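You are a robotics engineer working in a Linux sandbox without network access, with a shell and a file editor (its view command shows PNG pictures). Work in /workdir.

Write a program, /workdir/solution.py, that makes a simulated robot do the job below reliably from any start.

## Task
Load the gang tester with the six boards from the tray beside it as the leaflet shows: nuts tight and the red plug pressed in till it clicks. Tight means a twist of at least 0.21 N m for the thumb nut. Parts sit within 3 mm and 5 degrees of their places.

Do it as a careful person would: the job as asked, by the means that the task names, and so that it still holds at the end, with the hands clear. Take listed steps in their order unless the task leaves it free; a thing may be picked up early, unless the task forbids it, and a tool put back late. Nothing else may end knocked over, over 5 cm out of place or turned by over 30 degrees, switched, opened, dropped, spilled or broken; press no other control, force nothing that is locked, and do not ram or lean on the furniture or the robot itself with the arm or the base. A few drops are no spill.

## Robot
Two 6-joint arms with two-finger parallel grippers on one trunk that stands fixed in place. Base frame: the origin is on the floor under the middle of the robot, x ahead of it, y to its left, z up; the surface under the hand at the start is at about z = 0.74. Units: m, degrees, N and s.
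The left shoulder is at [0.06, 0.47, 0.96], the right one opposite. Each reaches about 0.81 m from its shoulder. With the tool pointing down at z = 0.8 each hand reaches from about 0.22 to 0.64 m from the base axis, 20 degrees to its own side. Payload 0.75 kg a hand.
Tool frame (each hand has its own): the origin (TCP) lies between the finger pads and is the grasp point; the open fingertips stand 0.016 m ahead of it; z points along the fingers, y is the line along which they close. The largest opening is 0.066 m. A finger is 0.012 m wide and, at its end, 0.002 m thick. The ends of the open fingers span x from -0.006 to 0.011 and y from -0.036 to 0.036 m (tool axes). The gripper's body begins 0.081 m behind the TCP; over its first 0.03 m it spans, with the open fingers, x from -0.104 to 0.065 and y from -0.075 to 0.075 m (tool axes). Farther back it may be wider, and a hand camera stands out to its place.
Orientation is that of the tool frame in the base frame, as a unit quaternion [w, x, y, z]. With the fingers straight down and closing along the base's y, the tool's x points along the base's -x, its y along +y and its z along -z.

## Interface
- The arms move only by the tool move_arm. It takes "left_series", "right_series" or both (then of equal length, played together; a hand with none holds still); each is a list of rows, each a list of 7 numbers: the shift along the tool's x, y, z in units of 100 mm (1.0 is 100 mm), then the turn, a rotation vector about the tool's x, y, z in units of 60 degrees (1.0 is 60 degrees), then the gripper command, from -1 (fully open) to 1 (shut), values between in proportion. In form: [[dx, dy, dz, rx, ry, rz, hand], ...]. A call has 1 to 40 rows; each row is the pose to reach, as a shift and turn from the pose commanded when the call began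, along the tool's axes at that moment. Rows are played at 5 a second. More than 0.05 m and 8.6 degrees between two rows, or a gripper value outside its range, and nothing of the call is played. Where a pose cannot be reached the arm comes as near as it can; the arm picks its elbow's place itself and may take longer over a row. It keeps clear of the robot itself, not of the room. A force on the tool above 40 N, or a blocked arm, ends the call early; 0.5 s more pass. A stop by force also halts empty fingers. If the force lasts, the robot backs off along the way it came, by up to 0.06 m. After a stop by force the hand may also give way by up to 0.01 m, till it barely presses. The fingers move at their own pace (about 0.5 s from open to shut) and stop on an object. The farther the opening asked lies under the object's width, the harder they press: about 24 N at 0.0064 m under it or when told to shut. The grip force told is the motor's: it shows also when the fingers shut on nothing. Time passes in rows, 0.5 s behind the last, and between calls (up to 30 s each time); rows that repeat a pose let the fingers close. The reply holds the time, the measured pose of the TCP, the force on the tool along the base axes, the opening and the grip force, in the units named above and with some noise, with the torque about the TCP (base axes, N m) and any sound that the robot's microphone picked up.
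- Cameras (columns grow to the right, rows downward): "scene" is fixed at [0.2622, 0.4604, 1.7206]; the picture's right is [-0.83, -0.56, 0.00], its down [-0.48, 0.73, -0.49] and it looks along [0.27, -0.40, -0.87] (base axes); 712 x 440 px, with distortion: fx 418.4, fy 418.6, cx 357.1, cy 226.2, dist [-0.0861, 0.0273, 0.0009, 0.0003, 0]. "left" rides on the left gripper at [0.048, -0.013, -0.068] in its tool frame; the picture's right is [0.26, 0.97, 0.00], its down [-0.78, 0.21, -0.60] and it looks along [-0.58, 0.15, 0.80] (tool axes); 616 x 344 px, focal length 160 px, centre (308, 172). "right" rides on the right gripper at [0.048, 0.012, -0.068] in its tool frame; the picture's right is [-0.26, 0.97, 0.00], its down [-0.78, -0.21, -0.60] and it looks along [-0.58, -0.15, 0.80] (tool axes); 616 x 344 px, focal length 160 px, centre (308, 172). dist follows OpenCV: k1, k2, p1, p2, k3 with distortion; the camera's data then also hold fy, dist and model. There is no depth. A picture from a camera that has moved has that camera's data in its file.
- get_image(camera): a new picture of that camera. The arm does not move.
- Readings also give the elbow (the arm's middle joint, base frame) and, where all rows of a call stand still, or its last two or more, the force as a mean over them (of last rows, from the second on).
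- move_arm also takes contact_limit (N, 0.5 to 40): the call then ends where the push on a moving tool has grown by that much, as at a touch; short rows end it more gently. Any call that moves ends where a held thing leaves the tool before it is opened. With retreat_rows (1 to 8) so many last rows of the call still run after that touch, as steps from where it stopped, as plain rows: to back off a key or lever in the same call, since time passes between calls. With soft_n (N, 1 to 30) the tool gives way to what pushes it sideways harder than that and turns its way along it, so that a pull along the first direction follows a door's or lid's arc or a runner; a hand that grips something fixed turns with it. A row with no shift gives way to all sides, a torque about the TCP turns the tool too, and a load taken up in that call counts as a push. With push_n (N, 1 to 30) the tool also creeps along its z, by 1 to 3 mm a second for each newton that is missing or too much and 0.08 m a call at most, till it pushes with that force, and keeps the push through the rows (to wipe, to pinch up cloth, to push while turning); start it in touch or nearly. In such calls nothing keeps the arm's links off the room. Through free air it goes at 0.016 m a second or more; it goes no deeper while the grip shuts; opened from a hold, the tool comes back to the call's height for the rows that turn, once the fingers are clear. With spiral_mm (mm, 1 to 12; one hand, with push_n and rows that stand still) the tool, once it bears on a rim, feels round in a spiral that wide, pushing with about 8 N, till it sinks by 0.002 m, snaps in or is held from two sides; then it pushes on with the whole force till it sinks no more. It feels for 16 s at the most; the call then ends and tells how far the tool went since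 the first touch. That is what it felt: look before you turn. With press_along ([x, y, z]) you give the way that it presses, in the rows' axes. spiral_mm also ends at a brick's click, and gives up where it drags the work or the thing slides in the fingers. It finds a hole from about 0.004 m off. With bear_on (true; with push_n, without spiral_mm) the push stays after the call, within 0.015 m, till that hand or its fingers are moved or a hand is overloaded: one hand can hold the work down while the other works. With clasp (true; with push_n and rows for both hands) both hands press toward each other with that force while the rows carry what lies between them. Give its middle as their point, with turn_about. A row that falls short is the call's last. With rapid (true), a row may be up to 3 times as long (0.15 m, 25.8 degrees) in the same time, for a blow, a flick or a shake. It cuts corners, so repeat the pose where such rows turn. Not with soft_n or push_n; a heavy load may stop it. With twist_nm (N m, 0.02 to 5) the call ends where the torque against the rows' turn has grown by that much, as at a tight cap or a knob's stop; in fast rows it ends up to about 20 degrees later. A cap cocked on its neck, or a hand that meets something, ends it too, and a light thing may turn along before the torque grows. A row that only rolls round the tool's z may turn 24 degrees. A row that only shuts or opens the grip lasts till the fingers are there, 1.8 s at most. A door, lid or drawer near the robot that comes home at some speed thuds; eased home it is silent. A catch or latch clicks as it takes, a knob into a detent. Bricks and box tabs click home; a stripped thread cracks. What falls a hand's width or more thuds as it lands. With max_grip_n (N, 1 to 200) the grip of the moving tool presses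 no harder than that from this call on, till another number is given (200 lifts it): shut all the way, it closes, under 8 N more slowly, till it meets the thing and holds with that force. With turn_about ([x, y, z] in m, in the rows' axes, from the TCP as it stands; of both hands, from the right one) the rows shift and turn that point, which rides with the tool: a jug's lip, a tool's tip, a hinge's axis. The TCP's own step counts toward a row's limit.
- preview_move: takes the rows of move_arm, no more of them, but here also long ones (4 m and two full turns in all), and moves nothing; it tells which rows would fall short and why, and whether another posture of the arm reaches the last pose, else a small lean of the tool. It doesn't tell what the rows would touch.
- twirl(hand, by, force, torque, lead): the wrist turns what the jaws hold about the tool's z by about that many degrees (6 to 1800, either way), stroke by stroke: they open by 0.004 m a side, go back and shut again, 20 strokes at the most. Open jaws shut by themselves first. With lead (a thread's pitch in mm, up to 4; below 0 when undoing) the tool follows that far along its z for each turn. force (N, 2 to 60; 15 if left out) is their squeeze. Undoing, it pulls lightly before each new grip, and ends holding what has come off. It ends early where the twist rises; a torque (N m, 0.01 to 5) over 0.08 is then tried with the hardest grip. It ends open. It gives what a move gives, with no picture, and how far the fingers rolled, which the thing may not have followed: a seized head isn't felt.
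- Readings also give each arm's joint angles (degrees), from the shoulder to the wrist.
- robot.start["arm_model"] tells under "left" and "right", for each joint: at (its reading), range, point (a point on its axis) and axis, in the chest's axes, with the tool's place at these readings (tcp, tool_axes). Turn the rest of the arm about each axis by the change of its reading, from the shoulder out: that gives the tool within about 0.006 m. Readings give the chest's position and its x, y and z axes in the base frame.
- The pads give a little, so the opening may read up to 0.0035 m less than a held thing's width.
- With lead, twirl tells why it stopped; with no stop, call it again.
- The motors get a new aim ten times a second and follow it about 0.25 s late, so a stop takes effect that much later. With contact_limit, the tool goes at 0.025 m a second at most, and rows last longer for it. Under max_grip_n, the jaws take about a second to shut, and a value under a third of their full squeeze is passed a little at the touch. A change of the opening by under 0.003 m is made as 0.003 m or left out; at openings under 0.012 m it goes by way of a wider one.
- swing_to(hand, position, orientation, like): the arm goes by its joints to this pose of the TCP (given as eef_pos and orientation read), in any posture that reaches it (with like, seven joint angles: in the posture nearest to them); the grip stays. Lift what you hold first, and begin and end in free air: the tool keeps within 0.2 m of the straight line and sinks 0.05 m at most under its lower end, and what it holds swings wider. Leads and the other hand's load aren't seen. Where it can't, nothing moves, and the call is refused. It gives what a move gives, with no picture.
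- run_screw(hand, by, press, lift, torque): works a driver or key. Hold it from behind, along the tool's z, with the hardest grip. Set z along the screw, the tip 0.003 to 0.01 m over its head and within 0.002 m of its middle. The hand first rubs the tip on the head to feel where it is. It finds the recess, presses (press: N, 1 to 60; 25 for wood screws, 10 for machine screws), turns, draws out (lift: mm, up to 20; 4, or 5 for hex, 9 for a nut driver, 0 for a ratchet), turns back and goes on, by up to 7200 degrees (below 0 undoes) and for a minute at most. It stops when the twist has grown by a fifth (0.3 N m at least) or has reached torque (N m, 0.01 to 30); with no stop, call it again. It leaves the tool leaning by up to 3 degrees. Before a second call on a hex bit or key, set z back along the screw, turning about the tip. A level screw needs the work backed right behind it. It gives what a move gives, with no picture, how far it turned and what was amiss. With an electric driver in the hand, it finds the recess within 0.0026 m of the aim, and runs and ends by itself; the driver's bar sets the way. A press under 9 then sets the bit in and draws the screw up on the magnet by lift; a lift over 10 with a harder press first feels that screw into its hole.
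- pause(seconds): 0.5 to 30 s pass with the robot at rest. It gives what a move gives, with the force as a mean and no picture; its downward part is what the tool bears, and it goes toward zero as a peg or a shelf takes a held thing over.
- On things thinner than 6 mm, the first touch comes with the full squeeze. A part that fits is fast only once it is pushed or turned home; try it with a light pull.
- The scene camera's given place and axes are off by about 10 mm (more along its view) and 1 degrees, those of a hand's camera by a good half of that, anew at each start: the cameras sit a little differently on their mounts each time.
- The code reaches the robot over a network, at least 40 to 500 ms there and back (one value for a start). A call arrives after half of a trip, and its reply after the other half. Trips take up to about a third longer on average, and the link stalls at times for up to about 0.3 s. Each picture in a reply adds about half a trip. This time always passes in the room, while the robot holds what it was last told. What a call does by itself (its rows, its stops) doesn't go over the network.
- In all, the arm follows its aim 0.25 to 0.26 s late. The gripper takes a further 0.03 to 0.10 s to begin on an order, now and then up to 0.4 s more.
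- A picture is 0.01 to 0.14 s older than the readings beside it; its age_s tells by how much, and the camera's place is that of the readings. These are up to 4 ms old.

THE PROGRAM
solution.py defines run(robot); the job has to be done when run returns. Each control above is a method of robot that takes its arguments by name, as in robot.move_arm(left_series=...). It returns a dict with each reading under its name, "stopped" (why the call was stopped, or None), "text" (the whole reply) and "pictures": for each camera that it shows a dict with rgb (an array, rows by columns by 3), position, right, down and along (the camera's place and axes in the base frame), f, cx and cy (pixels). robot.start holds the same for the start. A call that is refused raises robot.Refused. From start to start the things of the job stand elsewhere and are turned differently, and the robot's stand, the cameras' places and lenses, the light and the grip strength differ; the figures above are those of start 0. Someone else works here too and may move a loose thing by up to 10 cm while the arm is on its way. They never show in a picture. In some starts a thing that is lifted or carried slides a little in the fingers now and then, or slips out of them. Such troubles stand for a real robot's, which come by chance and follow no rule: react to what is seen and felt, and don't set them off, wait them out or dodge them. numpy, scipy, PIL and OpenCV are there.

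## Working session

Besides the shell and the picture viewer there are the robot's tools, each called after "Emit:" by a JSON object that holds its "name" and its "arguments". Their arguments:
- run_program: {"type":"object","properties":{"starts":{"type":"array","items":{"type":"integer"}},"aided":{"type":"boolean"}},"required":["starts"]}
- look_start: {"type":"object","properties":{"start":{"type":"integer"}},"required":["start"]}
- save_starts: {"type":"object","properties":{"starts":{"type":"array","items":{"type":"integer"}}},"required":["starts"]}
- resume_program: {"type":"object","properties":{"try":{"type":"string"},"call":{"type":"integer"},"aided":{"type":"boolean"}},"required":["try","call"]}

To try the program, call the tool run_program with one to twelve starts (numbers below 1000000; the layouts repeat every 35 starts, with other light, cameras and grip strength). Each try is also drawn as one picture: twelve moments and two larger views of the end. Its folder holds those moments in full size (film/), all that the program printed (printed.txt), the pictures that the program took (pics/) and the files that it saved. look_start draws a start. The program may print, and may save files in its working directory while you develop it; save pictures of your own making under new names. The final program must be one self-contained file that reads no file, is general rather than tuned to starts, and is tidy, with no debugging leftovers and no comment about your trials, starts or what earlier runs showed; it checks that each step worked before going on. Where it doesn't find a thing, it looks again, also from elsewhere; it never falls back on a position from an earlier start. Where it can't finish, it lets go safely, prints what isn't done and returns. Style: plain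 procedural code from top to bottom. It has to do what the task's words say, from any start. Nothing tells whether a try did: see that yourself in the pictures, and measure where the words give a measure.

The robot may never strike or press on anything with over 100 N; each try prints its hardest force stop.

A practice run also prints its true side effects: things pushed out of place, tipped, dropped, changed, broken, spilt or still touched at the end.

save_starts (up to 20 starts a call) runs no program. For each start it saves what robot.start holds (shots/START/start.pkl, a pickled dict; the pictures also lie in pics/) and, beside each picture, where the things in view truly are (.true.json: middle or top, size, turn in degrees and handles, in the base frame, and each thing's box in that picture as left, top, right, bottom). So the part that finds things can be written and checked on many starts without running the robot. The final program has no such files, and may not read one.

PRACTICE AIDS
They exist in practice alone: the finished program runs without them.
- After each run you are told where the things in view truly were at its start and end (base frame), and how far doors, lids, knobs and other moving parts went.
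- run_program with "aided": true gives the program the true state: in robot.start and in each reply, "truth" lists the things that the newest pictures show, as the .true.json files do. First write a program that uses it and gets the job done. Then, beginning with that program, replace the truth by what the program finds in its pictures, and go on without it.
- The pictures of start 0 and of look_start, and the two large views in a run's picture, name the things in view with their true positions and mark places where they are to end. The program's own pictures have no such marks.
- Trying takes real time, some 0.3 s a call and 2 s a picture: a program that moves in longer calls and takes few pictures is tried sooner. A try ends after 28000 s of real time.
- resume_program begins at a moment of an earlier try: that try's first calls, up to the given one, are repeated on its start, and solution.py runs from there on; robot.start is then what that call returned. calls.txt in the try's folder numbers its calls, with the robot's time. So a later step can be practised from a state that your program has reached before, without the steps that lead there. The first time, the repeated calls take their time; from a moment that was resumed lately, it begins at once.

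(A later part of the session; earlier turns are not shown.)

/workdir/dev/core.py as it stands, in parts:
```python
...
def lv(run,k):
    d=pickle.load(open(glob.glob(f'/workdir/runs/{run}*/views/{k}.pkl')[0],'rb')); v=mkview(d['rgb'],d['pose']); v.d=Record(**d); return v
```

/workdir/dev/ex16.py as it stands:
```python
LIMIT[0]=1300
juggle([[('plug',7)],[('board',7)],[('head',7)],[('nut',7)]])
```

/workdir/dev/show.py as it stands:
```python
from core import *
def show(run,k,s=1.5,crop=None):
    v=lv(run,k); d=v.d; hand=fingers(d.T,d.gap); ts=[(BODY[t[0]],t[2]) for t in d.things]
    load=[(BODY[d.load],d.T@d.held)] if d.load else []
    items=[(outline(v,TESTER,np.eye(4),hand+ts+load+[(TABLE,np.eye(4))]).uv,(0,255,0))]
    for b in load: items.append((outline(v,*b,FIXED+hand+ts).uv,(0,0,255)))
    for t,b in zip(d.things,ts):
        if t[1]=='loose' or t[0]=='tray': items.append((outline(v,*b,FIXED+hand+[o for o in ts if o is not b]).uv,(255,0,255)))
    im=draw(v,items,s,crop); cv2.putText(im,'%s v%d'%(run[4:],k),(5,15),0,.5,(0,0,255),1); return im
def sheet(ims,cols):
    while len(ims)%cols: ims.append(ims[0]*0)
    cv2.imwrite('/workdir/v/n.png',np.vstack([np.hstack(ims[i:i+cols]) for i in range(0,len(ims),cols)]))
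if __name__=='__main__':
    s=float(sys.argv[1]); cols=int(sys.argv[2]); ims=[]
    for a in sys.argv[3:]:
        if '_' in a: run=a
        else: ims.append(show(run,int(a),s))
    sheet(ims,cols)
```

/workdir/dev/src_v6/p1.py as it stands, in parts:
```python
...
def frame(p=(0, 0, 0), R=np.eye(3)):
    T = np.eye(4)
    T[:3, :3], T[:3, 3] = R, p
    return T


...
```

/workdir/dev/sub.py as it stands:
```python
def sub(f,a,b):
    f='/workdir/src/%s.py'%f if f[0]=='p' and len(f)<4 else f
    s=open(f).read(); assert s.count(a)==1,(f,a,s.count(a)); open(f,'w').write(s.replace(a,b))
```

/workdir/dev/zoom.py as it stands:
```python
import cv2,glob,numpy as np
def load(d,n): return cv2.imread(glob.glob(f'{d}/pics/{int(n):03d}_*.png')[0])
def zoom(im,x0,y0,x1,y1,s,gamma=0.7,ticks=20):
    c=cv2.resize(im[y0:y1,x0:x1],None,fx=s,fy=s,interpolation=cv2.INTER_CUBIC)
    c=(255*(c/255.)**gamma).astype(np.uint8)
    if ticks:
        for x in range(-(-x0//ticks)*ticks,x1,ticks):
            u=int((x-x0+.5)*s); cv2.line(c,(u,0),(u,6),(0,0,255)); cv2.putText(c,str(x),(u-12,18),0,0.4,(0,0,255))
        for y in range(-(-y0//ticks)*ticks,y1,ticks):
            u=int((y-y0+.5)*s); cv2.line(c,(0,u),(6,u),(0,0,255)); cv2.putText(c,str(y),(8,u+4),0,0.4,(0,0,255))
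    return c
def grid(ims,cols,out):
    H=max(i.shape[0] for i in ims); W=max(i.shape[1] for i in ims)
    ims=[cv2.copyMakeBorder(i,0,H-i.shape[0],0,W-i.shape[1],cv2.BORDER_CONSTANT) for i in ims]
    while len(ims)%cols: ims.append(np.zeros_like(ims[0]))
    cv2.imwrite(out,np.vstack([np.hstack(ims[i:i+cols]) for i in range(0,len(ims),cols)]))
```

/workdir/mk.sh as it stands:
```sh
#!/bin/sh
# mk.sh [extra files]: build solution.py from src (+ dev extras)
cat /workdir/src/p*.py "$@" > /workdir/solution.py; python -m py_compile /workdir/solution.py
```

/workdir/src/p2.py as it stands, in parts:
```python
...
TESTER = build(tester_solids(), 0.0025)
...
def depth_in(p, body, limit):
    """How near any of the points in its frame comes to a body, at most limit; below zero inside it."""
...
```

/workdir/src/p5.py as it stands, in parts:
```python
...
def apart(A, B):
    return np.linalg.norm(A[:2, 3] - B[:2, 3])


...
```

```bash
cd /workdir/dev && python - <<'E'
from sub import sub
sub('p5',"        if not any(apart(T, frame(p)) < size for T in taken):","        if not any(apart(T, frame(p)) < size for T in taken) and depth_in(p[None], TESTER, size) == size:")
E
cat js.sh; cat sum.sh; cat sl.sh; ls ex*.py; cat ex15.py; rm -f tickets/*; cd .. && ./mk.sh dev/hook.py dev/chaos.py dev/ex16.py && echo built
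```

```text
#!/bin/sh
# js.sh run [width]: compact recovery log
grep -E "PLAN|DROP|EXAM|LAYING|TROUBLE|RESULT|RELEASED|Error" /workdir/runs/$1*/log.txt | grep -v "TROUBLE.*Trouble: the held" | sed -e 's/  */ /g' -e 's/\[ /[/g' -e 's/\. / /g' -e 's/\.\]/]/g' -e 's/\.0\([],]\)/\1/g' -e 's/<run_path>.Trouble: //' -e 's/ cpu.*//' -e 's/ call [0-9]*//' -e 's/^ *\([0-9]*\)\.[0-9]/\1/' -e 's/TROUBLE/!/' -e "s/[',()]//g" | cut -c1-${2:-100}
#!/bin/sh
for d in /workdir/runs/$1*; do basename $d; grep -E "RELEASED|EXAM|SURVEY|DROP|TROUBLE|FAILED|REFUSED|Error|RESULT" $d/log.txt | sed -e 's/  */ /g' -e 's/\[ /[/g' -e 's/\. / /g' -e 's/RELEASED //' -e 's/<run_path>.Trouble: //' -e 's/TRUE //' | cut -c1-${2:-110}; grep STATE $d/log.txt | tail -1; done
#!/bin/sh
# compact log view: sl.sh run from to
sed -n "$2,$3p" /workdir/runs/$1*/log.txt | sed -e 's/  */ /g' -e 's/\[ /[/g' -e 's/ \]/]/g' -e 's/\. / /g' -e 's/\.\]/]/g' | cut -c1-${4:-170}
ex10.py
ex11.py
ex12.py
ex13.py
ex14.py
ex15.py
ex16.py
ex2.py
ex3.py
ex4.py
ex5.py
ex6.py
ex7.py
ex8.py
ex9.py
ex_base.py
def main(robot):
    arms,things=load_state(robot,'/workdir/runs/029_start1/state_0.pkl')
    for kind in('bar','nut','plug','head','board'):
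        try:
            src=[(t,T) for t in loose(things,kind) for T in alike(kind,level(t.pose))]
            g=choose_grip(arms,things,kind,src,free_spots(things,kind)); arm=g.arm; other=arms[arm is arms[0]]; log('PLAN',desc(g))
            park(other,things); pick(arm,things,g)
            roll=180 if abs(arm.q[5])>90 else 0
            travel(arm,things,posture(arm,.42,-.02,.97,75,75,roll))
            other.grip=-1.; travel(other,things,posture(other,.42,-.15,.99,70,60,180))
            for p in((.42,-.075,.97,75,75,180),(.42,-.06,.95,75,80,180)):
                play(other,[posture(other,*p)]); v=snap(other); v.pose=locate(other)@other.eye
                pickle.dump(dict(rgb=v.rgb,pose=v.pose,P=locate(arm)@arm.held,hand=locate(arm),gap=arm.gap),open('under_%s_%d.pkl'%(kind,p[4]),'wb'))
            play(other,[posture(other,.42,-.15,.99,70,60,180)]); park(other,things)
            set_down(arm,things,g.source)
        except Trouble as e: log('TROUBLE',e); recover(arm,things,kind)
built
```

```bash
cd /workdir && cp -r src dev/src_v7 && ./mk.sh dev/hook.py
```

```text
(no output)
```

Emit:
{"name": "run_program", "arguments": {"starts": [4,9,13,12,14,17], "aided": true}}

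```text
start 4: the program ran to its end; ended at 2408 s after 1236 calls; force stops 0; side effects: none; picture: runs/033_start4/film.png
truly, at the start (base frame, m): untested board middle [0.621, 0.397, 0.777], turned -90.0 degrees; probe head middle [0.368, -0.26, 0.751], turned -53.0 degrees; untested board middle [0.621, 0.323, 0.777], turned -90.0 degrees; probe head middle [0.448, -0.248, 0.751], turned -88.0 degrees; untested board middle [0.621, 0.25, 0.777], turned -90.0 degrees; probe head middle [0.363, -0.333, 0.751], turned -90.0 degrees; untested board middle [0.517, 0.397, 0.777], turned -90.0 degrees; probe head middle [0.521, -0.26, 0.751], turned -91.0 degrees; untested board middle [0.517, 0.324, 0.777], turned -90.0 degrees; probe head middle [0.467, -0.379, 0.751], turned -108.0 degrees; untested board middle [0.517, 0.25, 0.777], turned -90.0 degrees; probe head middle [0.546, -0.409, 0.751], turned -112.0 degrees; clamp bar middle [0.646, -0.278, 0.746], turned -89.0 degrees; clamp bar middle [0.662, -0.32, 0.746], turned -89.0 degrees; clamp bar middle [0.689, -0.375, 0.746], turned -75.0 degrees; thumb nut middle [0.634, -0.455, 0.747], turned -91.0 degrees
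truly, at the end (base frame, m): untested board middle [0.623, -0.112, 0.797], turned -90.0 degrees; probe head middle [0.591, -0.112, 0.809], turned -90.0 degrees; untested board middle [0.492, -0.03, 0.797], turned 90.0 degrees; probe head middle [0.591, 0.052, 0.809], turned -90.0 degrees; untested board middle [0.491, -0.113, 0.797], turned 90.0 degrees; probe head middle [0.525, -0.113, 0.808], turned 92.0 degrees; untested board middle [0.491, 0.053, 0.797], turned 90.0 degrees; probe head middle [0.525, 0.051, 0.809], turned 92.0 degrees; untested board middle [0.624, -0.029, 0.797], turned -90.0 degrees; probe head middle [0.525, -0.031, 0.809], turned 92.0 degrees; untested board middle [0.624, 0.052, 0.797], turned -90.0 degrees; probe head middle [0.591, -0.03, 0.808], turned -90.0 degrees; clamp bar middle [0.557, -0.031, 0.822], turned -88.0 degrees; clamp bar middle [0.559, 0.051, 0.822], turned 92.0 degrees; clamp bar middle [0.558, -0.113, 0.822], turned -88.0 degrees; thumb nut middle [0.558, 0.052, 0.835], turned -40.0 degrees
stopped in row 6 (right hand): the held thing left the tool; the commanded pose is now the measured one
done: boards, heads and bars seated, nuts tight, plug clicked in

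start 9: the program ran to its end; ended at 2314 s after 1090 calls; force stops 0; side effects: none; picture: runs/033_start9/film.png
truly, at the start (base frame, m): untested board middle [0.555, 0.354, 0.777], turned -115.0 degrees; probe head middle [0.388, -0.248, 0.751], turned -102.0 degrees; untested board middle [0.524, 0.287, 0.777], turned -115.0 degrees; probe head middle [0.438, -0.326, 0.751], turned -126.0 degrees; untested board middle [0.493, 0.22, 0.777], turned -115.0 degrees; probe head middle [0.384, -0.411, 0.751], turned -75.0 degrees; untested board middle [0.46, 0.397, 0.777], turned -115.0 degrees; probe head middle [0.549, -0.244, 0.751], turned -94.0 degrees; untested board middle [0.429, 0.33, 0.777], turned -115.0 degrees; probe head middle [0.573, -0.335, 0.751], turned -84.0 degrees; untested board middle [0.399, 0.263, 0.777], turned -115.0 degrees; probe head middle [0.508, -0.406, 0.751], turned -118.0 degrees; clamp bar middle [0.646, -0.262, 0.746], turned -77.0 degrees; clamp bar middle [0.696, -0.329, 0.746], turned -94.0 degrees; clamp bar middle [0.67, -0.386, 0.746], turned -84.0 degrees; thumb nut middle [0.616, -0.437, 0.747], turned -79.0 degrees
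truly, at the end (base frame, m): untested board middle [0.624, -0.112, 0.797], turned -90.0 degrees; probe head middle [0.591, 0.052, 0.809], turned -90.0 degrees; untested board middle [0.624, 0.051, 0.797], turned -90.0 degrees; probe head middle [0.525, 0.051, 0.808], turned 91.0 degrees; untested board middle [0.492, -0.112, 0.797], turned 90.0 degrees; probe head middle [0.525, -0.031, 0.809], turned 92.0 degrees; untested board middle [0.492, -0.031, 0.797], turned 90.0 degrees; probe head middle [0.525, -0.113, 0.808], turned 92.0 degrees; untested board middle [0.624, -0.029, 0.797], turned -90.0 degrees; probe head middle [0.591, -0.112, 0.809], turned -90.0 degrees; untested board middle [0.492, 0.052, 0.797], turned 90.0 degrees; probe head middle [0.591, -0.03, 0.808], turned -90.0 degrees; clamp bar middle [0.559, 0.051, 0.822], turned 91.0 degrees; clamp bar middle [0.557, -0.031, 0.822], turned -88.0 degrees; clamp bar middle [0.557, -0.113, 0.822], turned -88.0 degrees; thumb nut middle [0.558, -0.03, 0.835], turned -87.0 degrees
a board has slid too far in the fingers
done: boards, heads and bars seated, nuts tight, plug clicked in

start 13: the program ran to its end; ended at 2263 s after 1090 calls; force stops 0; side effects: none; picture: runs/033_start13/film.png
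truly, at the start (base frame, m): untested board middle [0.559, 0.39, 0.777], turned -91.0 degrees; probe head middle [0.393, -0.248, 0.751], turned -74.0 degrees; untested board middle [0.558, 0.316, 0.777], turned -91.0 degrees; probe head middle [0.347, -0.332, 0.751], turned -102.0 degrees; untested board middle [0.558, 0.242, 0.777], turned -91.0 degrees; probe head middle [0.425, -0.412, 0.751], turned -54.0 degrees; untested board middle [0.455, 0.391, 0.777], turned -91.0 degrees; probe head middle [0.522, -0.27, 0.751], turned -97.0 degrees; untested board middle [0.454, 0.317, 0.777], turned -91.0 degrees; probe head middle [0.593, -0.267, 0.751], turned -83.0 degrees; untested board middle [0.454, 0.243, 0.777], turned -91.0 degrees; probe head middle [0.527, -0.336, 0.751], turned -96.0 degrees; clamp bar middle [0.687, -0.27, 0.746], turned -101.0 degrees; clamp bar middle [0.648, -0.333, 0.746], turned -92.0 degrees; clamp bar middle [0.69, -0.382, 0.746], turned -91.0 degrees; thumb nut middle [0.585, -0.438, 0.747], turned -74.0 degrees
truly, at the end (base frame, m): untested board middle [0.624, 0.052, 0.797], turned -90.0 degrees; probe head middle [0.525, -0.113, 0.808], turned 92.0 degrees; untested board middle [0.491, -0.031, 0.797], turned 90.0 degrees; probe head middle [0.525, -0.031, 0.809], turned 92.0 degrees; untested board middle [0.492, 0.053, 0.797], turned 90.0 degrees; probe head middle [0.591, 0.052, 0.808], turned -90.0 degrees; untested board middle [0.624, -0.112, 0.797], turned -90.0 degrees; probe head middle [0.525, 0.052, 0.809], turned 90.0 degrees; untested board middle [0.624, -0.029, 0.797], turned -90.0 degrees; probe head middle [0.591, -0.03, 0.808], turned -90.0 degrees; untested board middle [0.491, -0.113, 0.797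], turned 90.0 degrees; probe head middle [0.591, -0.112, 0.809], turned -90.0 degrees; clamp bar middle [0.557, -0.031, 0.822], turned -88.0 degrees; clamp bar middle [0.559, 0.051, 0.822], turned 90.0 degrees; clamp bar middle [0.557, -0.113, 0.822], turned -88.0 degrees; thumb nut middle [0.558, -0.112, 0.835], turned -160.0 degrees
a board is not where it was
stopped in row 5 (right hand): the held thing left the tool; the commanded pose is now the measured one
stopped in row 6 (right hand): the held thing left the tool; the commanded pose is now the measured one
done: boards, heads and bars seated, nuts tight, plug clicked in

start 12: the program ran to its end; ended at 2211 s after 1032 calls; force stops 0; side effects: none; picture: runs/033_start12/film.png
truly, at the start (base frame, m): untested board middle [0.534, 0.389, 0.777], turned -67.0 degrees; probe head middle [0.407, -0.265, 0.751], turned -69.0 degrees; untested board middle [0.564, 0.322, 0.777], turned -67.0 degrees; probe head middle [0.472, -0.354, 0.751], turned -97.0 degrees; untested board middle [0.593, 0.254, 0.777], turned -67.0 degrees; probe head middle [0.421, -0.443, 0.751], turned -86.0 degrees; untested board middle [0.439, 0.348, 0.777], turned -67.0 degrees; probe head middle [0.499, -0.256, 0.751], turned -111.0 degrees; untested board middle [0.468, 0.28, 0.777], turned -67.0 degrees; probe head middle [0.58, -0.353, 0.751], turned -75.0 degrees; untested board middle [0.498, 0.213, 0.777], turned -67.0 degrees; probe head middle [0.55, -0.442, 0.751], turned -93.0 degrees; clamp bar middle [0.646, -0.268, 0.746], turned -94.0 degrees; clamp bar middle [0.695, -0.322, 0.746], turned -79.0 degrees; clamp bar middle [0.681, -0.378, 0.746], turned -98.0 degrees; thumb nut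 middle [0.618, -0.445, 0.747], turned -77.0 degrees
truly, at the end (base frame, m): untested board middle [0.624, 0.052, 0.797], turned -90.0 degrees; probe head middle [0.59, -0.112, 0.809], turned -90.0 degrees; untested board middle [0.623, -0.031, 0.797], turned -90.0 degrees; probe head middle [0.591, -0.03, 0.808], turned -90.0 degrees; untested board middle [0.491, -0.113, 0.797], turned 90.0 degrees; probe head middle [0.525, -0.113, 0.808], turned 92.0 degrees; untested board middle [0.492, 0.051, 0.797], turned 90.0 degrees; probe head middle [0.525, -0.031, 0.809], turned 92.0 degrees; untested board middle [0.492, -0.03, 0.797], turned 90.0 degrees; probe head middle [0.525, 0.052, 0.808], turned 90.0 degrees; untested board middle [0.624, -0.113, 0.797], turned -90.0 degrees; probe head middle [0.591, 0.052, 0.809], turned -90.0 degrees; clamp bar middle [0.557, -0.031, 0.822], turned -88.0 degrees; clamp bar middle [0.557, -0.113, 0.822], turned 92.0 degrees; clamp bar middle [0.559, 0.052, 0.822], turned 91.0 degrees; thumb nut middle [0.558, -0.03, 0.835], turned -83.0 degrees
done: boards, heads and bars seated, nuts tight, plug clicked in

start 14: the program ran to its end; ended at 2438 s after 1113 calls; force stops 0; side effects: none; picture: runs/033_start14/film.png
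truly, at the start (base frame, m): untested board middle [0.49, 0.377, 0.777], turned -92.0 degrees; probe head middle [0.338, -0.172, 0.751], turned -82.0 degrees; untested board middle [0.487, 0.304, 0.777], turned -92.0 degrees; probe head middle [0.347, -0.258, 0.751], turned -121.0 degrees; untested board middle [0.484, 0.23, 0.777], turned -92.0 degrees; probe head middle [0.414, -0.337, 0.751], turned -97.0 degrees; untested board middle [0.386, 0.382, 0.777], turned -92.0 degrees; probe head middle [0.533, -0.263, 0.751], turned -115.0 degrees; untested board middle [0.383, 0.308, 0.777], turned -92.0 degrees; probe head middle [0.505, -0.347, 0.751], turned -89.0 degrees; untested board middle [0.38, 0.234, 0.777], turned -92.0 degrees; probe head middle [0.423, -0.423, 0.751], turned -80.0 degrees; clamp bar middle [0.639, -0.258, 0.746], turned -83.0 degrees; clamp bar middle [0.643, -0.316, 0.746], turned -104.0 degrees; clamp bar middle [0.681, -0.379, 0.746], turned -84.0 degrees; thumb nut middle [0.525, -0.435, 0.747], turned -95.0 degrees
truly, at the end (base frame, m): untested board middle [0.492, 0.053, 0.797], turned 90.0 degrees; probe head middle [0.591, 0.052, 0.809], turned -90.0 degrees; untested board middle [0.492, -0.031, 0.797], turned 90.0 degrees; probe head middle [0.525, -0.031, 0.809], turned 92.0 degrees; untested board middle [0.492, -0.112, 0.797], turned 90.0 degrees; probe head middle [0.591, -0.03, 0.808], turned -90.0 degrees; untested board middle [0.623, -0.112, 0.797], turned -90.0 degrees; probe head middle [0.525, 0.051, 0.808], turned 91.0 degrees; untested board middle [0.625, -0.029, 0.797], turned -90.0 degrees; probe head middle [0.591, -0.111, 0.808], turned -90.0 degrees; untested board middle [0.624, 0.052, 0.797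], turned -90.0 degrees; probe head middle [0.525, -0.113, 0.809], turned 91.0 degrees; clamp bar middle [0.559, 0.051, 0.822], turned -89.0 degrees; clamp bar middle [0.557, -0.031, 0.822], turned -88.0 degrees; clamp bar middle [0.558, -0.113, 0.822], turned -89.0 degrees; thumb nut middle [0.558, 0.052, 0.835], turned -128.0 degrees
a board is not where it was
a bar does not go in
done: boards, heads and bars seated, nuts tight, plug clicked in

start 17: the program ran to its end; ended at 2195 s after 1122 calls; force stops 0; side effects: none; picture: runs/033_start17/film.png
truly, at the start (base frame, m): untested board middle [0.617, 0.375, 0.777], turned -94.0 degrees; probe head middle [0.331, -0.153, 0.751], turned -121.0 degrees; untested board middle [0.612, 0.302, 0.777], turned -94.0 degrees; probe head middle [0.342, -0.338, 0.751], turned -121.0 degrees; untested board middle [0.607, 0.228, 0.777], turned -94.0 degrees; probe head middle [0.418, -0.334, 0.751], turned -89.0 degrees; untested board middle [0.513, 0.382, 0.777], turned -94.0 degrees; probe head middle [0.55, -0.262, 0.751], turned -105.0 degrees; untested board middle [0.508, 0.309, 0.777], turned -94.0 degrees; probe head middle [0.553, -0.329, 0.751], turned -93.0 degrees; untested board middle [0.504, 0.235, 0.777], turned -94.0 degrees; probe head middle [0.448, -0.408, 0.751], turned -97.0 degrees; clamp bar middle [0.649, -0.265, 0.746], turned -81.0 degrees; clamp bar middle [0.679, -0.322, 0.746], turned -95.0 degrees; clamp bar middle [0.762, -0.377, 0.746], turned -88.0 degrees; thumb nut middle [0.615, -0.442, 0.747], turned -105.0 degrees
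truly, at the end (base frame, m): untested board middle [0.624, 0.051, 0.797], turned -90.0 degrees; probe head middle [0.525, -0.113, 0.808], turned 92.0 degrees; untested board middle [0.492, -0.03, 0.797], turned 90.0 degrees; probe head middle [0.591, -0.03, 0.808], turned -90.0 degrees; untested board middle [0.492, -0.112, 0.797], turned 90.0 degrees; probe head middle [0.525, 0.052, 0.808], turned 91.0 degrees; untested board middle [0.624, -0.112, 0.797], turned -90.0 degrees; probe head middle [0.59, 0.052, 0.809], turned -90.0 degrees; untested board middle [0.624, -0.03, 0.797], turned -90.0 degrees; probe head middle [0.591, -0.112, 0.809], turned -90.0 degrees; untested board middle [0.493, 0.051, 0.797], turned 90.0 degrees; probe head middle [0.525, -0.031, 0.809], turned 92.0 degrees; clamp bar middle [0.559, 0.052, 0.822], turned 91.0 degrees; clamp bar middle [0.558, -0.031, 0.822], turned -88.0 degrees; clamp bar middle [0.557, -0.113, 0.822], turned -89.0 degrees; thumb nut middle [0.558, -0.112, 0.835], turned -13.0 degrees
a board has moved
the fingers missed a board
a bar is not where it was
done: boards, heads and bars seated, nuts tight, plug clicked in
```

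```bash
cd /workdir; for s in 4 9 13 12 14 17; do echo "== $s"; grep -E "EXAM|SURVEY|TROUBLE|RESULT|REFUSED|Error|PLAN.*(RIGHT|DRAG|None)" runs/033_start$s/log.txt | sed -e 's/  */ /g' -e 's/<run_path>.Trouble: //' | cut -c1-170; grep STATE runs/033_start$s/log.txt | tail -1; done
```

```text
== 4
 631.9 TROUBLE stopped in row 6 (right hand): the held thing left the tool; the commanded pose is now the measured one
 634.3 SURVEY
 663.1 EXAM v79 head [-102. -240. -2.] apart [60, 67, 79] (array([-101., -242., 12.]), 'tilt 179', '0.66 0.84') TRUE [-102.5 -243.2 11. ] y-44 t180 cpu 16.2
 663.1 PLAN head RIGHT r c26.4 from [-101. -241. 23.] tilt 179 hand 27 camup 0.5 w44 call 298 cpu 0.5
 723.4 SURVEY
 762.5 EXAM v90 head [-210. 43. -2.] apart [43, 61, 50] (array([-209., 44., 25.]), 'tilt 90', '0.84 0.49') TRUE [-207.5 44.8 25. ] y0 t90 cpu 15.9
 762.5 PLAN head RIGHT l c5.5 from [-209. 32. 25.] tilt 90 hand 48 camup 0.7 w44 call 333 cpu 0.3
 823.1 SURVEY
 848.6 EXAM v100 head [-210. 27. 0.] apart [38, 57, 93] (array([-209., 27., 12.]), 'tilt 0', '0.85 0.88') TRUE [-208.5 26.8 11. ] y-180 t0 cpu 15.2
1787.5 RESULT tighten right True 87.6
2093.1 RESULT tighten left True 88.4
2369.4 RESULT tighten right True 88.0
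2396.8 RESULT press True snap F [ 0.5 -0.2 10.6]
2369.4 STATE 18 call 1210 cpu 613 real 3589
== 9
 434.0 TROUBLE a board has slid too far in the fingers
 456.4 SURVEY
1635.2 RESULT tighten right True 87.9
1949.8 RESULT tighten left True 88.3
2273.7 RESULT tighten right True 87.8
2301.3 RESULT press True snap F [-4.4 -2.8 13.5]
2273.7 STATE 18 call 1064 cpu 515 real 3309
== 13
 491.0 TROUBLE a board is not where it was
 662.4 TROUBLE stopped in row 5 (right hand): the held thing left the tool; the commanded pose is now the measured one
 665.5 SURVEY
 700.4 EXAM v80 head [-156. -180. -0.] apart [65, 70, 80] (array([-156., -180., 12.]), 'tilt 0', '0.85 0.87') TRUE [-156.5 -180.2 11. ] y-61 t0 cpu 17.7
1209.8 TROUBLE stopped in row 6 (right hand): the held thing left the tool; the commanded pose is now the measured one
1213.1 SURVEY
1589.7 RESULT tighten right True 87.8
1909.0 RESULT tighten left True 88.1
2224.6 RESULT tighten right True 87.8
2253.4 RESULT press True snap F [-4.2 -3.4 13.1]
2224.6 STATE 18 call 1065 cpu 560 real 3369
== 12
1528.6 RESULT tighten right True 87.5
1863.1 RESULT tighten left True 88.2
2170.8 RESULT tighten right True 87.8
2201.7 RESULT press True snap F [-2.9 -1.9 11.9]
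2170.8 STATE 18 call 1006 cpu 527 real 3252
== 14
 165.3 TROUBLE a board is not where it was
1347.0 TROUBLE a bar does not go in
1366.8 SURVEY
1731.1 RESULT tighten right True 87.7
2063.8 RESULT tighten left True 88.1
2394.8 RESULT tighten right True 87.8
2425.0 RESULT press True snap F [-2.7 -1.8 13.5]
2394.8 STATE 18 call 1087 cpu 534 real 3505
== 17
 250.8 TROUBLE a board has moved
 257.1 SURVEY
 601.2 TROUBLE the fingers missed a board
 604.1 SURVEY
1090.7 TROUBLE a bar is not where it was
1560.3 RESULT tighten right True 87.6
1871.8 RESULT tighten left True 88.2
2160.3 RESULT tighten right True 87.7
2183.1 RESULT press True snap F [-2.8 -1.5 12.3]
2160.3 STATE 18 call 1097 cpu 550 real 3291
```

View /workdir/runs/033_start13/film.png

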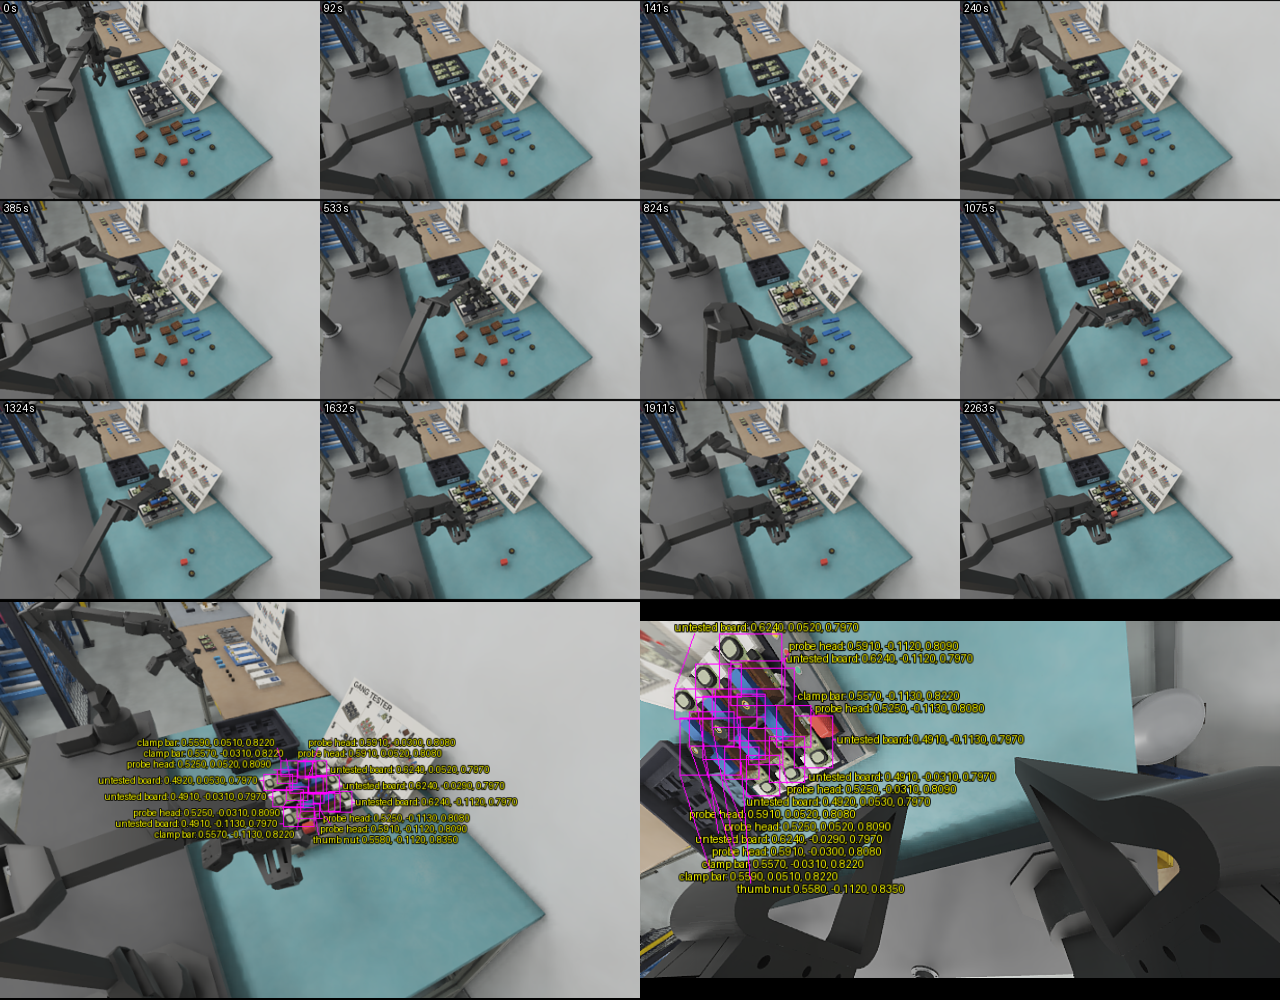

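```bash
cd /workdir && n=$(grep -n "does not go in" runs/033_start14/log.txt | head -1 | cut -d: -f1); dev/sl.sh 033_start14 $((n-42)) $((n+32)) 150
```

```text
1230.3 travel l [-200 431 259] err [0.7 -0.2 1.6 0.2 -0.1 -0] q [16 -18 121 -5 62 -152] cpu 0.1
1238.1 travel r [100 -354 59] err [-2.3 0.9 1.9 0.2 -0.1 -0.2] q [7 58 46 3 69 2] cpu 0.2
1238.1 look 157 call 540 False [0 0 0]
1238.1 update board0 head0 bar1 nut3 plug1 new [] gone [] cpu 0.1
1240.1 slide r by [1.7 0.2 -25.7] err [-1.1 -0.4 2.3 0.2 -0.3 0.2] F [-5.5 -0.5 2]
1240.1 look 158 call 542 False [0 0 0]
1242.2 slide r by [0.9 -0 -17.3] err [-1.9 0.1 -0.2 0.1 0.1 0.1] F [-12.8 -1.6 2.3]
1244.8 fingers 0 ->23.1 moved [-0.2 -0.8 0.2] F [6.5 0.9 -1]
1246.6 load v159 - 1.00/240 slip [-0.5 0.1 0.5] off [121.6 -269.4 -47.5 0.1 -0.2 7.3] up -47.4 Fz -6 TRUE [121.5 -350.2 33] y-83 t0
1251.8 travel r [-27 -82 148] err [-2 -0.3 -1.5 -0.2 0.3 0] q [38 51 42 -0 82 40] cpu 0.0
1251.8 load v160 + 0.92/238 slip [0.2 -0.1 -0.1] off [-1.6 -0.7 52 -0.2 0.2 -0.3] up 52.2 Fz -0 TRUE [-2.5 -82.2 135] y-90 t1
1254.4 slide r by [1.6 0.5 -18.1] err [-0.3 0.3 0.4 -0.2 -0 -0.2] F [0.4 0 1.7]
1254.4 load v161 + 0.98/220 slip [0.1 0.1 -0.1] off [-0.4 0.6 34.7 -0.3 0.1 -0.2] up 34.9 Fz 2 TRUE [-1.5 -81.2 117] y-90 t0
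1257.5 load v162 + 0.80/229 slip [-0 -0 0.2] off [-0.9 -1 15 -0.5 0.4 0.1] up 15.4 Fz 1 TRUE [-1.5 -83.2 98] y-90 t1
1262.7 load v163 + 0.96/190 slip [0.5 0.5 -0.2] off [0.2 1.1 3.4 -0.1 0.1 0.2] up 3.5 Fz 4 TRUE [-0.5 -81.2 86] y-90 t0
1266.6 load v164 + 0.94/189 slip [0.3 0.3 -0.3] off [0.1 1.1 4 0.1 0.4 0.1] up 4.4 Fz -2 TRUE [0.5 -81.2 86] y-90 t0
1270.4 load v165 + 0.94/189 slip [0.1 0.1 -0.1] off [0.4 1.1 4 0.3 -0.1 -0] up 4.2 Fz 3 TRUE [0.5 -81.2 86] y-90 t1
1274.3 load v166 + 0.93/189 slip [0.1 0.1 -0.1] off [0.3 1.1 4.1 0.5 -0.1 -0.1] up 4.3 Fz 4 TRUE [0.5 -81.2 86] y-90 t1
1278.1 load v167 + 0.93/188 slip [0 0 -0] off [0.3 1.1 4.2 0.4 -0.1 0.3] up 4.4 Fz 2 TRUE [0.5 -81.2 86] y-90 t1
1282.0 load v168 + 0.97/179 slip [0.2 0.3 -0.2] off [-0.1 0.4 5 0.4 -0 0.3] up 5.1 Fz -2 TRUE [0.5 -82.2 87] y-90 t1
1285.7 travel r [-25 -82 147] err [-2.2 -1.9 -18.3 -1.1 1.4 -0.2] q [37 52 44 -0 80 40] cpu 0.0
1285.7 load v169 + 0.96/236 slip [-0.5 -0.4 0.1] off [-2 -2.7 34.3 -1.1 1.3 -0.3] up 35.7 Fz -4 TRUE [-2.5 -85.2 116] y-90 t1
1288.1 slide r by [1.7 2.2 -0.9] err [0.4 0.1 -1.8 0 0.1 -0.2] F [15.4 11.4 -1.7]
1288.1 load v170 + 0.99/234 slip [-0.4 -0.4 0.2] off [0.8 -0 31.6 0.1 -0.1 -0.1] up 31.7 Fz -2 TRUE [0.5 -82.2 114] y-90 t0
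1291.2 load v171 + 0.84/229 slip [-0.2 -0.2 0.2] off [-0.9 -0.8 16.2 -0.5 0.1 0.4] up 16.4 Fz 2 TRUE [-1.5 -83.2 99] y-90 t0
1296.0 load v172 + 0.94/188 slip [0.4 0.3 -0.2] off [0.1 1.1 3.6 -0 0 -0] up 3.6 Fz 5 TRUE [-0.5 -81.2 86] y-90 t0
1300.0 load v173 + 0.94/190 slip [0.1 0.1 -0.1] off [0.6 1.2 4.1 -0.2 -0 -0.2] up 4.2 Fz 1 TRUE [0.5 -81.2 86] y-90 t0
1303.9 load v174 + 0.93/189 slip [0.1 0.1 -0.1] off [0.5 1.1 4 0.1 -0.1 -0.1] up 4.2 Fz 3 TRUE [0.5 -81.2 86] y-90 t1
1307.7 load v175 + 0.96/189 slip [0 0 -0] off [0.4 1 4.3 0.2 -0.2 0.1] up 4.5 Fz 0 TRUE [0.5 -81.2 86] y-90 t1
1311.4 load v176 + 0.95/183 slip [0.3 0.3 -0.2] off [-0.2 0.4 3.8 0.2 -0.1 0.4] up 4.0 Fz 1 TRUE [0.5 -82.2 86] y-90 t1
1315.1 load v177 + 0.96/176 slip [0.2 0.2 -0.1] off [-0.2 -0 3.7 0.1 -0 0.1] up 3.8 Fz 2 TRUE [0.5 -82.2 85] y-90 t1
1318.5 travel r [-25 -82 147] err [-2.7 -1.9 -16.9 -1.1 1.3 -0.1] q [38 52 44 -1 79 40] cpu 0.0
1318.5 load v178 + 0.98/236 slip [-0.6 -0.5 0.3] off [-2.5 -2.9 36 -1 1 -0.3] up 37.1 Fz -5 TRUE [-2.5 -85.2 118] y-90 t1
1320.5 slide r by [2.2 2.4 -2.4] err [-0.1 -0.2 -0.6 -0.1 0.3 0.2] F [14.1 11.4 -2]
1320.5 load v179 + 0.99/233 slip [-0.4 -0.4 0.2] off [0.1 0.1 33 0 0.1 0.3] up 33.1 Fz -2 TRUE [-0.5 -82.2 115] y-90 t0
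1323.7 load v180 + 0.89/222 slip [-0 -0.1 0.2] off [-0.9 -0.9 13.7 -0.5 0.5 0.3] up 14.2 Fz -0 TRUE [-1.5 -83.2 96] y-90 t1
1328.6 load v181 + 0.96/185 slip [0.3 0.3 -0.1] off [0.8 0.9 3.5 0 0.1 0.1] up 3.7 Fz 2 TRUE [0.5 -81.2 86] y-90 t0
1332.3 load v182 + 0.94/189 slip [0.1 0.1 -0.1] off [0.7 1 3.9 0.2 -0 -0.1] up 4.0 Fz -0 TRUE [0.5 -81.2 86] y-90 t0
1336.2 load v183 + 0.92/190 slip [0.1 0.1 -0.1] off [0.4 1.1 3.8 0 0.1 0.2] up 3.9 Fz 2 TRUE [0.5 -81.2 86] y-90 t0
1339.9 load v184 + 0.92/190 slip [0.1 0.1 -0.1] off [0.5 1.1 4 0.3 -0.1 0.1] up 4.1 Fz 2 TRUE [0.5 -81.2 86] y-90 t1
1343.4 load v185 + 0.94/183 slip [0.1 0.1 -0.1] off [0.1 0.5 4.1 0.4 -0.2 0.4] up 4.3 Fz 5 TRUE [0.5 -82.2 86] y-90 t1
1347.0 load v186 + 0.96/178 slip [0.2 0.3 -0.2] off [-0.5 -0.1 3.6 0.3 -0.1 0.2] up 3.7 Fz 4 TRUE [-0.5 -82.2 85] y-90 t1
1347.0 TROUBLE <run_path>.Trouble: a bar does not go in
1349.5 LAYING [-210 30 0] tilt 0 hand 6 cpu 0.1
1357.1 travel r [-185 30 70] err [-1 -0 0.8 0.2 0.1 0] q [54 56 48 9 79 -126] cpu 0.1
1357.1 load v187 - 0.97/239 slip [-1.3 -0.4 0.6] off [-2.3 0.2 54.4 0 0.7 -0.1] up 55.0 Fz 3 TRUE [-211.5 28.8 60] y90 t1
1359.1 slide r by [2.1 -0.1 -20] err [-0.8 -1 -0.7 0.1 0.2 0.1] F [-0.8 -2.3 2.7]
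1359.1 load v188 - 0.98/239 slip [-0.2 -0.3 0.2] off [-1 -1 33.1 0 0.4 0.1] up 33.4 Fz 3 TRUE [-210.5 28.8 39] y90 t0
1362.1 slide r by [0.9 1 -35.9] err [0.7 -0.5 2.4 -0 -0.1 0.5] F [-7.7 -11.3 4.5]
1364.7 fingers 35 ->35.1 moved [-0.1 -0.2 0.1] F [0.8 2.7 -2.8]
1366.8 look 189 call 615 False [0 0 0]
1366.8 RELEASED bar 0.95/272 [1.5 -0.1 0.5 0.9 -0 0.6] up 0.7 TRUE [-208.5 28.8 6] y91 t0
1366.8 SURVEY
1366.8 look 190 call 616 False [0 0 0]
1366.8 update board0 head0 bar1 nut3 plug1 new [] gone [] cpu 0.1
1366.8 PLAN bar r c2.1 p-12 from [-208 30 1 1] to [0 -82 76 180] call 616 cpu 0.4
1375.2 travel r [-203 30 59] err [1.1 0.2 -0.3 -0 0.1 -0] q [54 57 48 13 81 52] cpu 0.1
1375.2 look 191 call 619 True [-0.5 -0.7 0.7]
1375.2 update board0 head0 bar1 nut3 plug1 new [] gone [] cpu 0.1
1377.6 slide r by [-0.8 -0.2 -25.5] err [-1.8 -0.9 -1.8 -0.2 0.4 -0.1] F [-0.1 -0.8 2]
1377.6 look 192 call 621 False [0 0 0]
1380.0 slide r by [1.4 0.7 -13.3] err [-1.8 -1.4 -1.1 -0.2 0.3 0] F [-3.7 -5.3 2.5]
1382.6 fingers 0 ->23.1 moved [-0.1 0.1 -0] F [8.2 9.9 0.3]
1384.4 load v193 - 0.91/200 slip [-0 -0 -0.1] off [-209 109.7 -46.1 -0.4 0.2 -179.2] up -45.9 Fz -6 TRUE [-208.5 28.8 36] y91 t0
1392.9 travel r [-4 -82 147] err [0.6 0.3 -0.4 0.1 0 -0.1] q [37 52 41 -4 77 -141] cpu 0.2
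1392.9 load v194 + 0.87/199 slip [0.2 0.4 0.6] off [1 0.5 53.1 0.4 -0.6 -0.3] up 53.7 Fz 2 TRUE [0.5 -82.2 135] y-90 t0
1395.2 slide r by [-0.8 -0.4 -19] err [0.6 -0.3 0.2 0.2 -0.2 0] F [1.9 1.9 2.6]
1395.2 load v195 + 0.85/198 slip [0 -0 0.4] off [0.8 -0.5 34 0.3 -0.6 -0.1] up 34.6 Fz 3 TRUE [0.5 -83.2 116] y-90 t1
1398.1 load v196 + 0.97/200 slip [-0.2 0.2 -0.2] off [-0.5 -0.3 16.7 -0.4 0.5 0] up 17.2 Fz 2 TRUE [-0.5 -82.2 99] y-90 t2
1402.8 load v197 + 0.86/176 slip [-0 0.3 0.1] off [0.5 0.6 1.2 0 -0.2 -0.1] up 1.4 Fz -2 TRUE [0.5 -81.2 83] y-90 t0
1406.2 fingers 35 ->35.1 moved [-1.1 -0.5 1.3] F [-7 -6.2 -1.1]
1408.0 look 198 call 639 True [-0.1 -0.2 -0.1]
1408.0 RELEASED bar 0.94/215 [1 0.7 0.6 0.4 -0.9 -0.1] up 1.5 TRUE [0.5 -81.2 82] y-90 t0
1408.0 STATE 15 call 639 cpu 497 real 2288
1408.0 PLAN nut r c1.7 p-27 from [16 -498 1 59] to [0 0 96 -160] call 639 cpu 0.6
```

```bash
cd /workdir && n=$(grep -n "fingers missed" runs/033_start17/log.txt | head -1 | cut -d: -f1); dev/sl.sh 033_start17 $((n-12)) $((n+16)) 170; grep -E "PLAN board" runs/033_start17/log.txt | cut -c1-120
```

```text
 572.2 look 67 call 256 True [0.1 -0.2 -0.2]
 572.2 RELEASED board 0.89/367 [-0.3 -0.5 0.5 -0.2 -0.3 0.1] up 0.7 TRUE [65.5 -82.2 57] y-90 t0
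 572.2 STATE 5 call 256 cpu 348 real 1235
 572.2 PLAN board l c3.7 p3 flip from [48 258 36 -4] to [-210 30 4 0] call 256 cpu 7.2
 585.7 travel r [-197 -368 264] err [-0.4 0.7 0 0.3 -0.4 -0] q [16 -18 122 -4 61 -153] cpu 0.2
 590.5 travel l [45 258 89] err [-0.2 -1.7 -0.7 -0.1 0.1 -0.3] q [24 57 41 -0 78 -162] cpu 0.2
 590.5 look 68 call 261 True [-0.5 0.3 -0.5]
 590.5 update board1 head6 bar5 nut3 plug1 new [] gone [] cpu 2.5
 595.5 slide l by [1.7 1.5 -23.8] err [0 0 -0.9 -0 0.2 -0.2] F [-0.4 -0.4 3.5]
 595.5 look 69 call 263 False [0 0 0]
 598.8 slide l by [-0.1 -0 -17] err [1.2 1.8 2.2 -0.1 0.1 -0.1] F [1 1 3.5]
 601.2 fingers 0 ->13.4 moved [-1.4 -6.6 0] F [11 -6.9 3.3]
 601.2 TROUBLE <run_path>.Trouble: the fingers missed a board
 602.5 fingers 25 ->25.4 moved [-0.3 1.9 0.4] F [-2.1 1.8 0]
 604.1 SURVEY
 604.1 look 70 call 269 True [0 -0 0.3]
 604.1 update board1 head6 bar5 nut3 plug1 new [] gone [] cpu 4.9
 604.1 PLAN board l c3.6 p3 flip from [49 274 36 -2] to [-210 30 4 0] call 269 cpu 7.4
 619.6 travel l [46 274 89] err [1.4 3.9 1.4 -0 -0.1 0.1] q [22 55 45 -0 76 -163] cpu 0.0
 619.6 look 71 call 272 False [0 0 0]
 619.6 update board1 head6 bar5 nut3 plug1 new [] gone [] cpu 2.3
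 624.3 slide l by [-1.5 -4 -26.8] err [1.3 1.5 0.3 -0 -0.2 0.1] F [2 -1 3.4]
 624.3 look 72 call 274 False [0 0 0]
 627.5 slide l by [-1.3 -1.5 -18] err [-0.7 2.5 -0.8 0.1 0.1 0.1] F [-4.3 1.8 2.5]
 629.6 fingers 0 ->54.8 moved [0.1 -1.8 -0] F [9.5 -3.5 -0.2]
 631.4 load v73 - 0.91/478 slip [-0 -0.2 -0.1] off [258.8 244.6 62.9 -0.3 -0.2 -2.2] up 63.1 Fz -4 TRUE [48.5 274.8 68] y-92 t0
 638.2 travel l [-215 30 47] err [-0.7 -0.7 -1.1 -0 -0 -0.1] q [60 50 64 -2 64 -122] cpu 0.5
 638.2 load v74 - 0.79/479 slip [0.1 -0.1 -0.4] off [-0.7 -0.7 31.8 0 -0.4 -0.1] up 32.1 Fz 2 TRUE [-210.5 28.8 37] y-90 t0
 640.1 slide l by [0.7 0.7 -18.7] err [-2.5 1.4 -3.5 0.5 0.4 0.1] F [-4.1 7 2.5]
  61.6 PLAN board l c2.4 p-3  from [-50. 340.  37.  -4.] to [-210.  110.    4.   90.] call 25 cpu 1.3
 129.3 PLAN board r c10.8 p57  from [-211.  110.    4.   90.] to [66.  0. 56.  0.] call 45 cpu 1.0
 186.6 PLAN board l c2.9 p0  from [ 52. 332.  35.  -4.] to [-210.   30.    4.  150.] call 69 cpu 6.5
 238.3 PLAN board r c2.8 p-18  from [-210.   29.    3.  151.] to [-66.   0.  56. 180.] call 91 cpu 0.6
 257.1 PLAN board l c3.5 p3 flip from [-253.   -7.    3.  150.] to [-210.   30.    4.  150.] call 99 cpu 5.4
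 306.9 PLAN board r c2.8 p-18  from [-210.   29.    3.  150.] to [-66.   0.  56. 180.] call 121 cpu 0.5
 345.7 PLAN board l c3.4 p-3  from [ 58. 404.  35.  -4.] to [-210.   30.    4.  -90.] call 144 cpu 3.6
 389.6 PLAN board l c3.5 p42 flip from [-209.   29.    3.  -90.] to [66. 82. 56.  0.] call 166 cpu 0.5
 435.2 PLAN board l c2.4 p-9  from [-54. 266.  35.  -4.] to [-66.  82.  56. 180.] call 188 cpu 1.0
 478.6 PLAN board l c3.2 p-3  from [-46. 411.  36.  -4.] to [-210.   30.    4.   90.] call 210 cpu 4.2
 515.4 PLAN board r c2.9 p30 flip from [-210.   28.    3.   90.] to [ 66. -82.  56.   0.] call 230 cpu 0.5
 572.2 PLAN board l c3.7 p3 flip from [ 48. 258.  36.  -4.] to [-210.   30.    4.    0.] call 256 cpu 7.2
 604.1 PLAN board l c3.6 p3 flip from [ 49. 274.  36.  -2.] to [-210.   30.    4.    0.] call 269 cpu 7.4
 646.0 PLAN board r c2.1 p-9  from [-210.   29.    4.   -0.] to [-66. -82.  56. 180.] call 289 cpu 1.1
```

```bash
cd /workdir/dev && python show.py 1.2 2 033_start17 68 69 70 72 && python - <<'E'
from core import *
for k in(60,68,69,70,71,72):
    d=lv('033_start17',k).d; tr=d.truth; tr=tr['things'] if isinstance(tr,dict) else tr
    print(k,[(np.round((np.array(t['centre'])-[.5585,-.0298,.74])*1e3).tolist(),t['yaw'],t['tilt']) for t in tr if 'board' in t['name'] and t['centre'][1]>.15],[(a,(T[:3,3]*1e3).round().tolist()) for a,b,T in d.things if a in('bar','tray')])
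E
```

```text
60 [([48.0, 258.0, 37.0], -94.0, 0)] [('bar', [91.0, -235.0, 0.0]), ('bar', [203.0, -346.0, -0.0]), ('bar', [109.0, -284.0, 3.0]), ('bar', [57.0, -242.0, 0.0]), ('bar', [87.0, -286.0, 1.0]), ('tray', [2.0, 335.0, 0.0])]
68 [([48.0, 258.0, 37.0], -94.0, 0)] [('bar', [91.0, -235.0, 0.0]), ('bar', [203.0, -346.0, -0.0]), ('bar', [109.0, -284.0, 3.0]), ('bar', [57.0, -242.0, 0.0]), ('bar', [87.0, -286.0, 1.0]), ('tray', [2.0, 335.0, 0.0])]
69 [([48.0, 258.0, 37.0], -94.0, 0)] [('bar', [91.0, -235.0, 0.0]), ('bar', [203.0, -346.0, -0.0]), ('bar', [109.0, -284.0, 3.0]), ('bar', [57.0, -242.0, 0.0]), ('bar', [87.0, -286.0, 1.0]), ('tray', [2.0, 335.0, 0.0])]
70 [([48.0, 274.0, 37.0], -92.0, 0)] [('bar', [91.0, -235.0, 0.0]), ('bar', [203.0, -346.0, -0.0]), ('bar', [109.0, -284.0, 3.0]), ('bar', [57.0, -242.0, 0.0]), ('bar', [87.0, -286.0, 1.0]), ('tray', [2.0, 335.0, -0.0])]
71 [([48.0, 274.0, 37.0], -92.0, 0)] [('bar', [91.0, -235.0, 0.0]), ('bar', [203.0, -346.0, -0.0]), ('bar', [109.0, -284.0, 3.0]), ('bar', [57.0, -242.0, 0.0]), ('bar', [87.0, -286.0, 1.0]), ('tray', [0.0, 350.0, 0.0])]
72 [([48.0, 274.0, 37.0], -92.0, 0)] [('bar', [91.0, -235.0, 0.0]), ('bar', [203.0, -346.0, -0.0]), ('bar', [109.0, -284.0, 3.0]), ('bar', [57.0, -242.0, 0.0]), ('bar', [87.0, -286.0, 1.0]), ('tray', [0.0, 350.0, 0.0])]
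```

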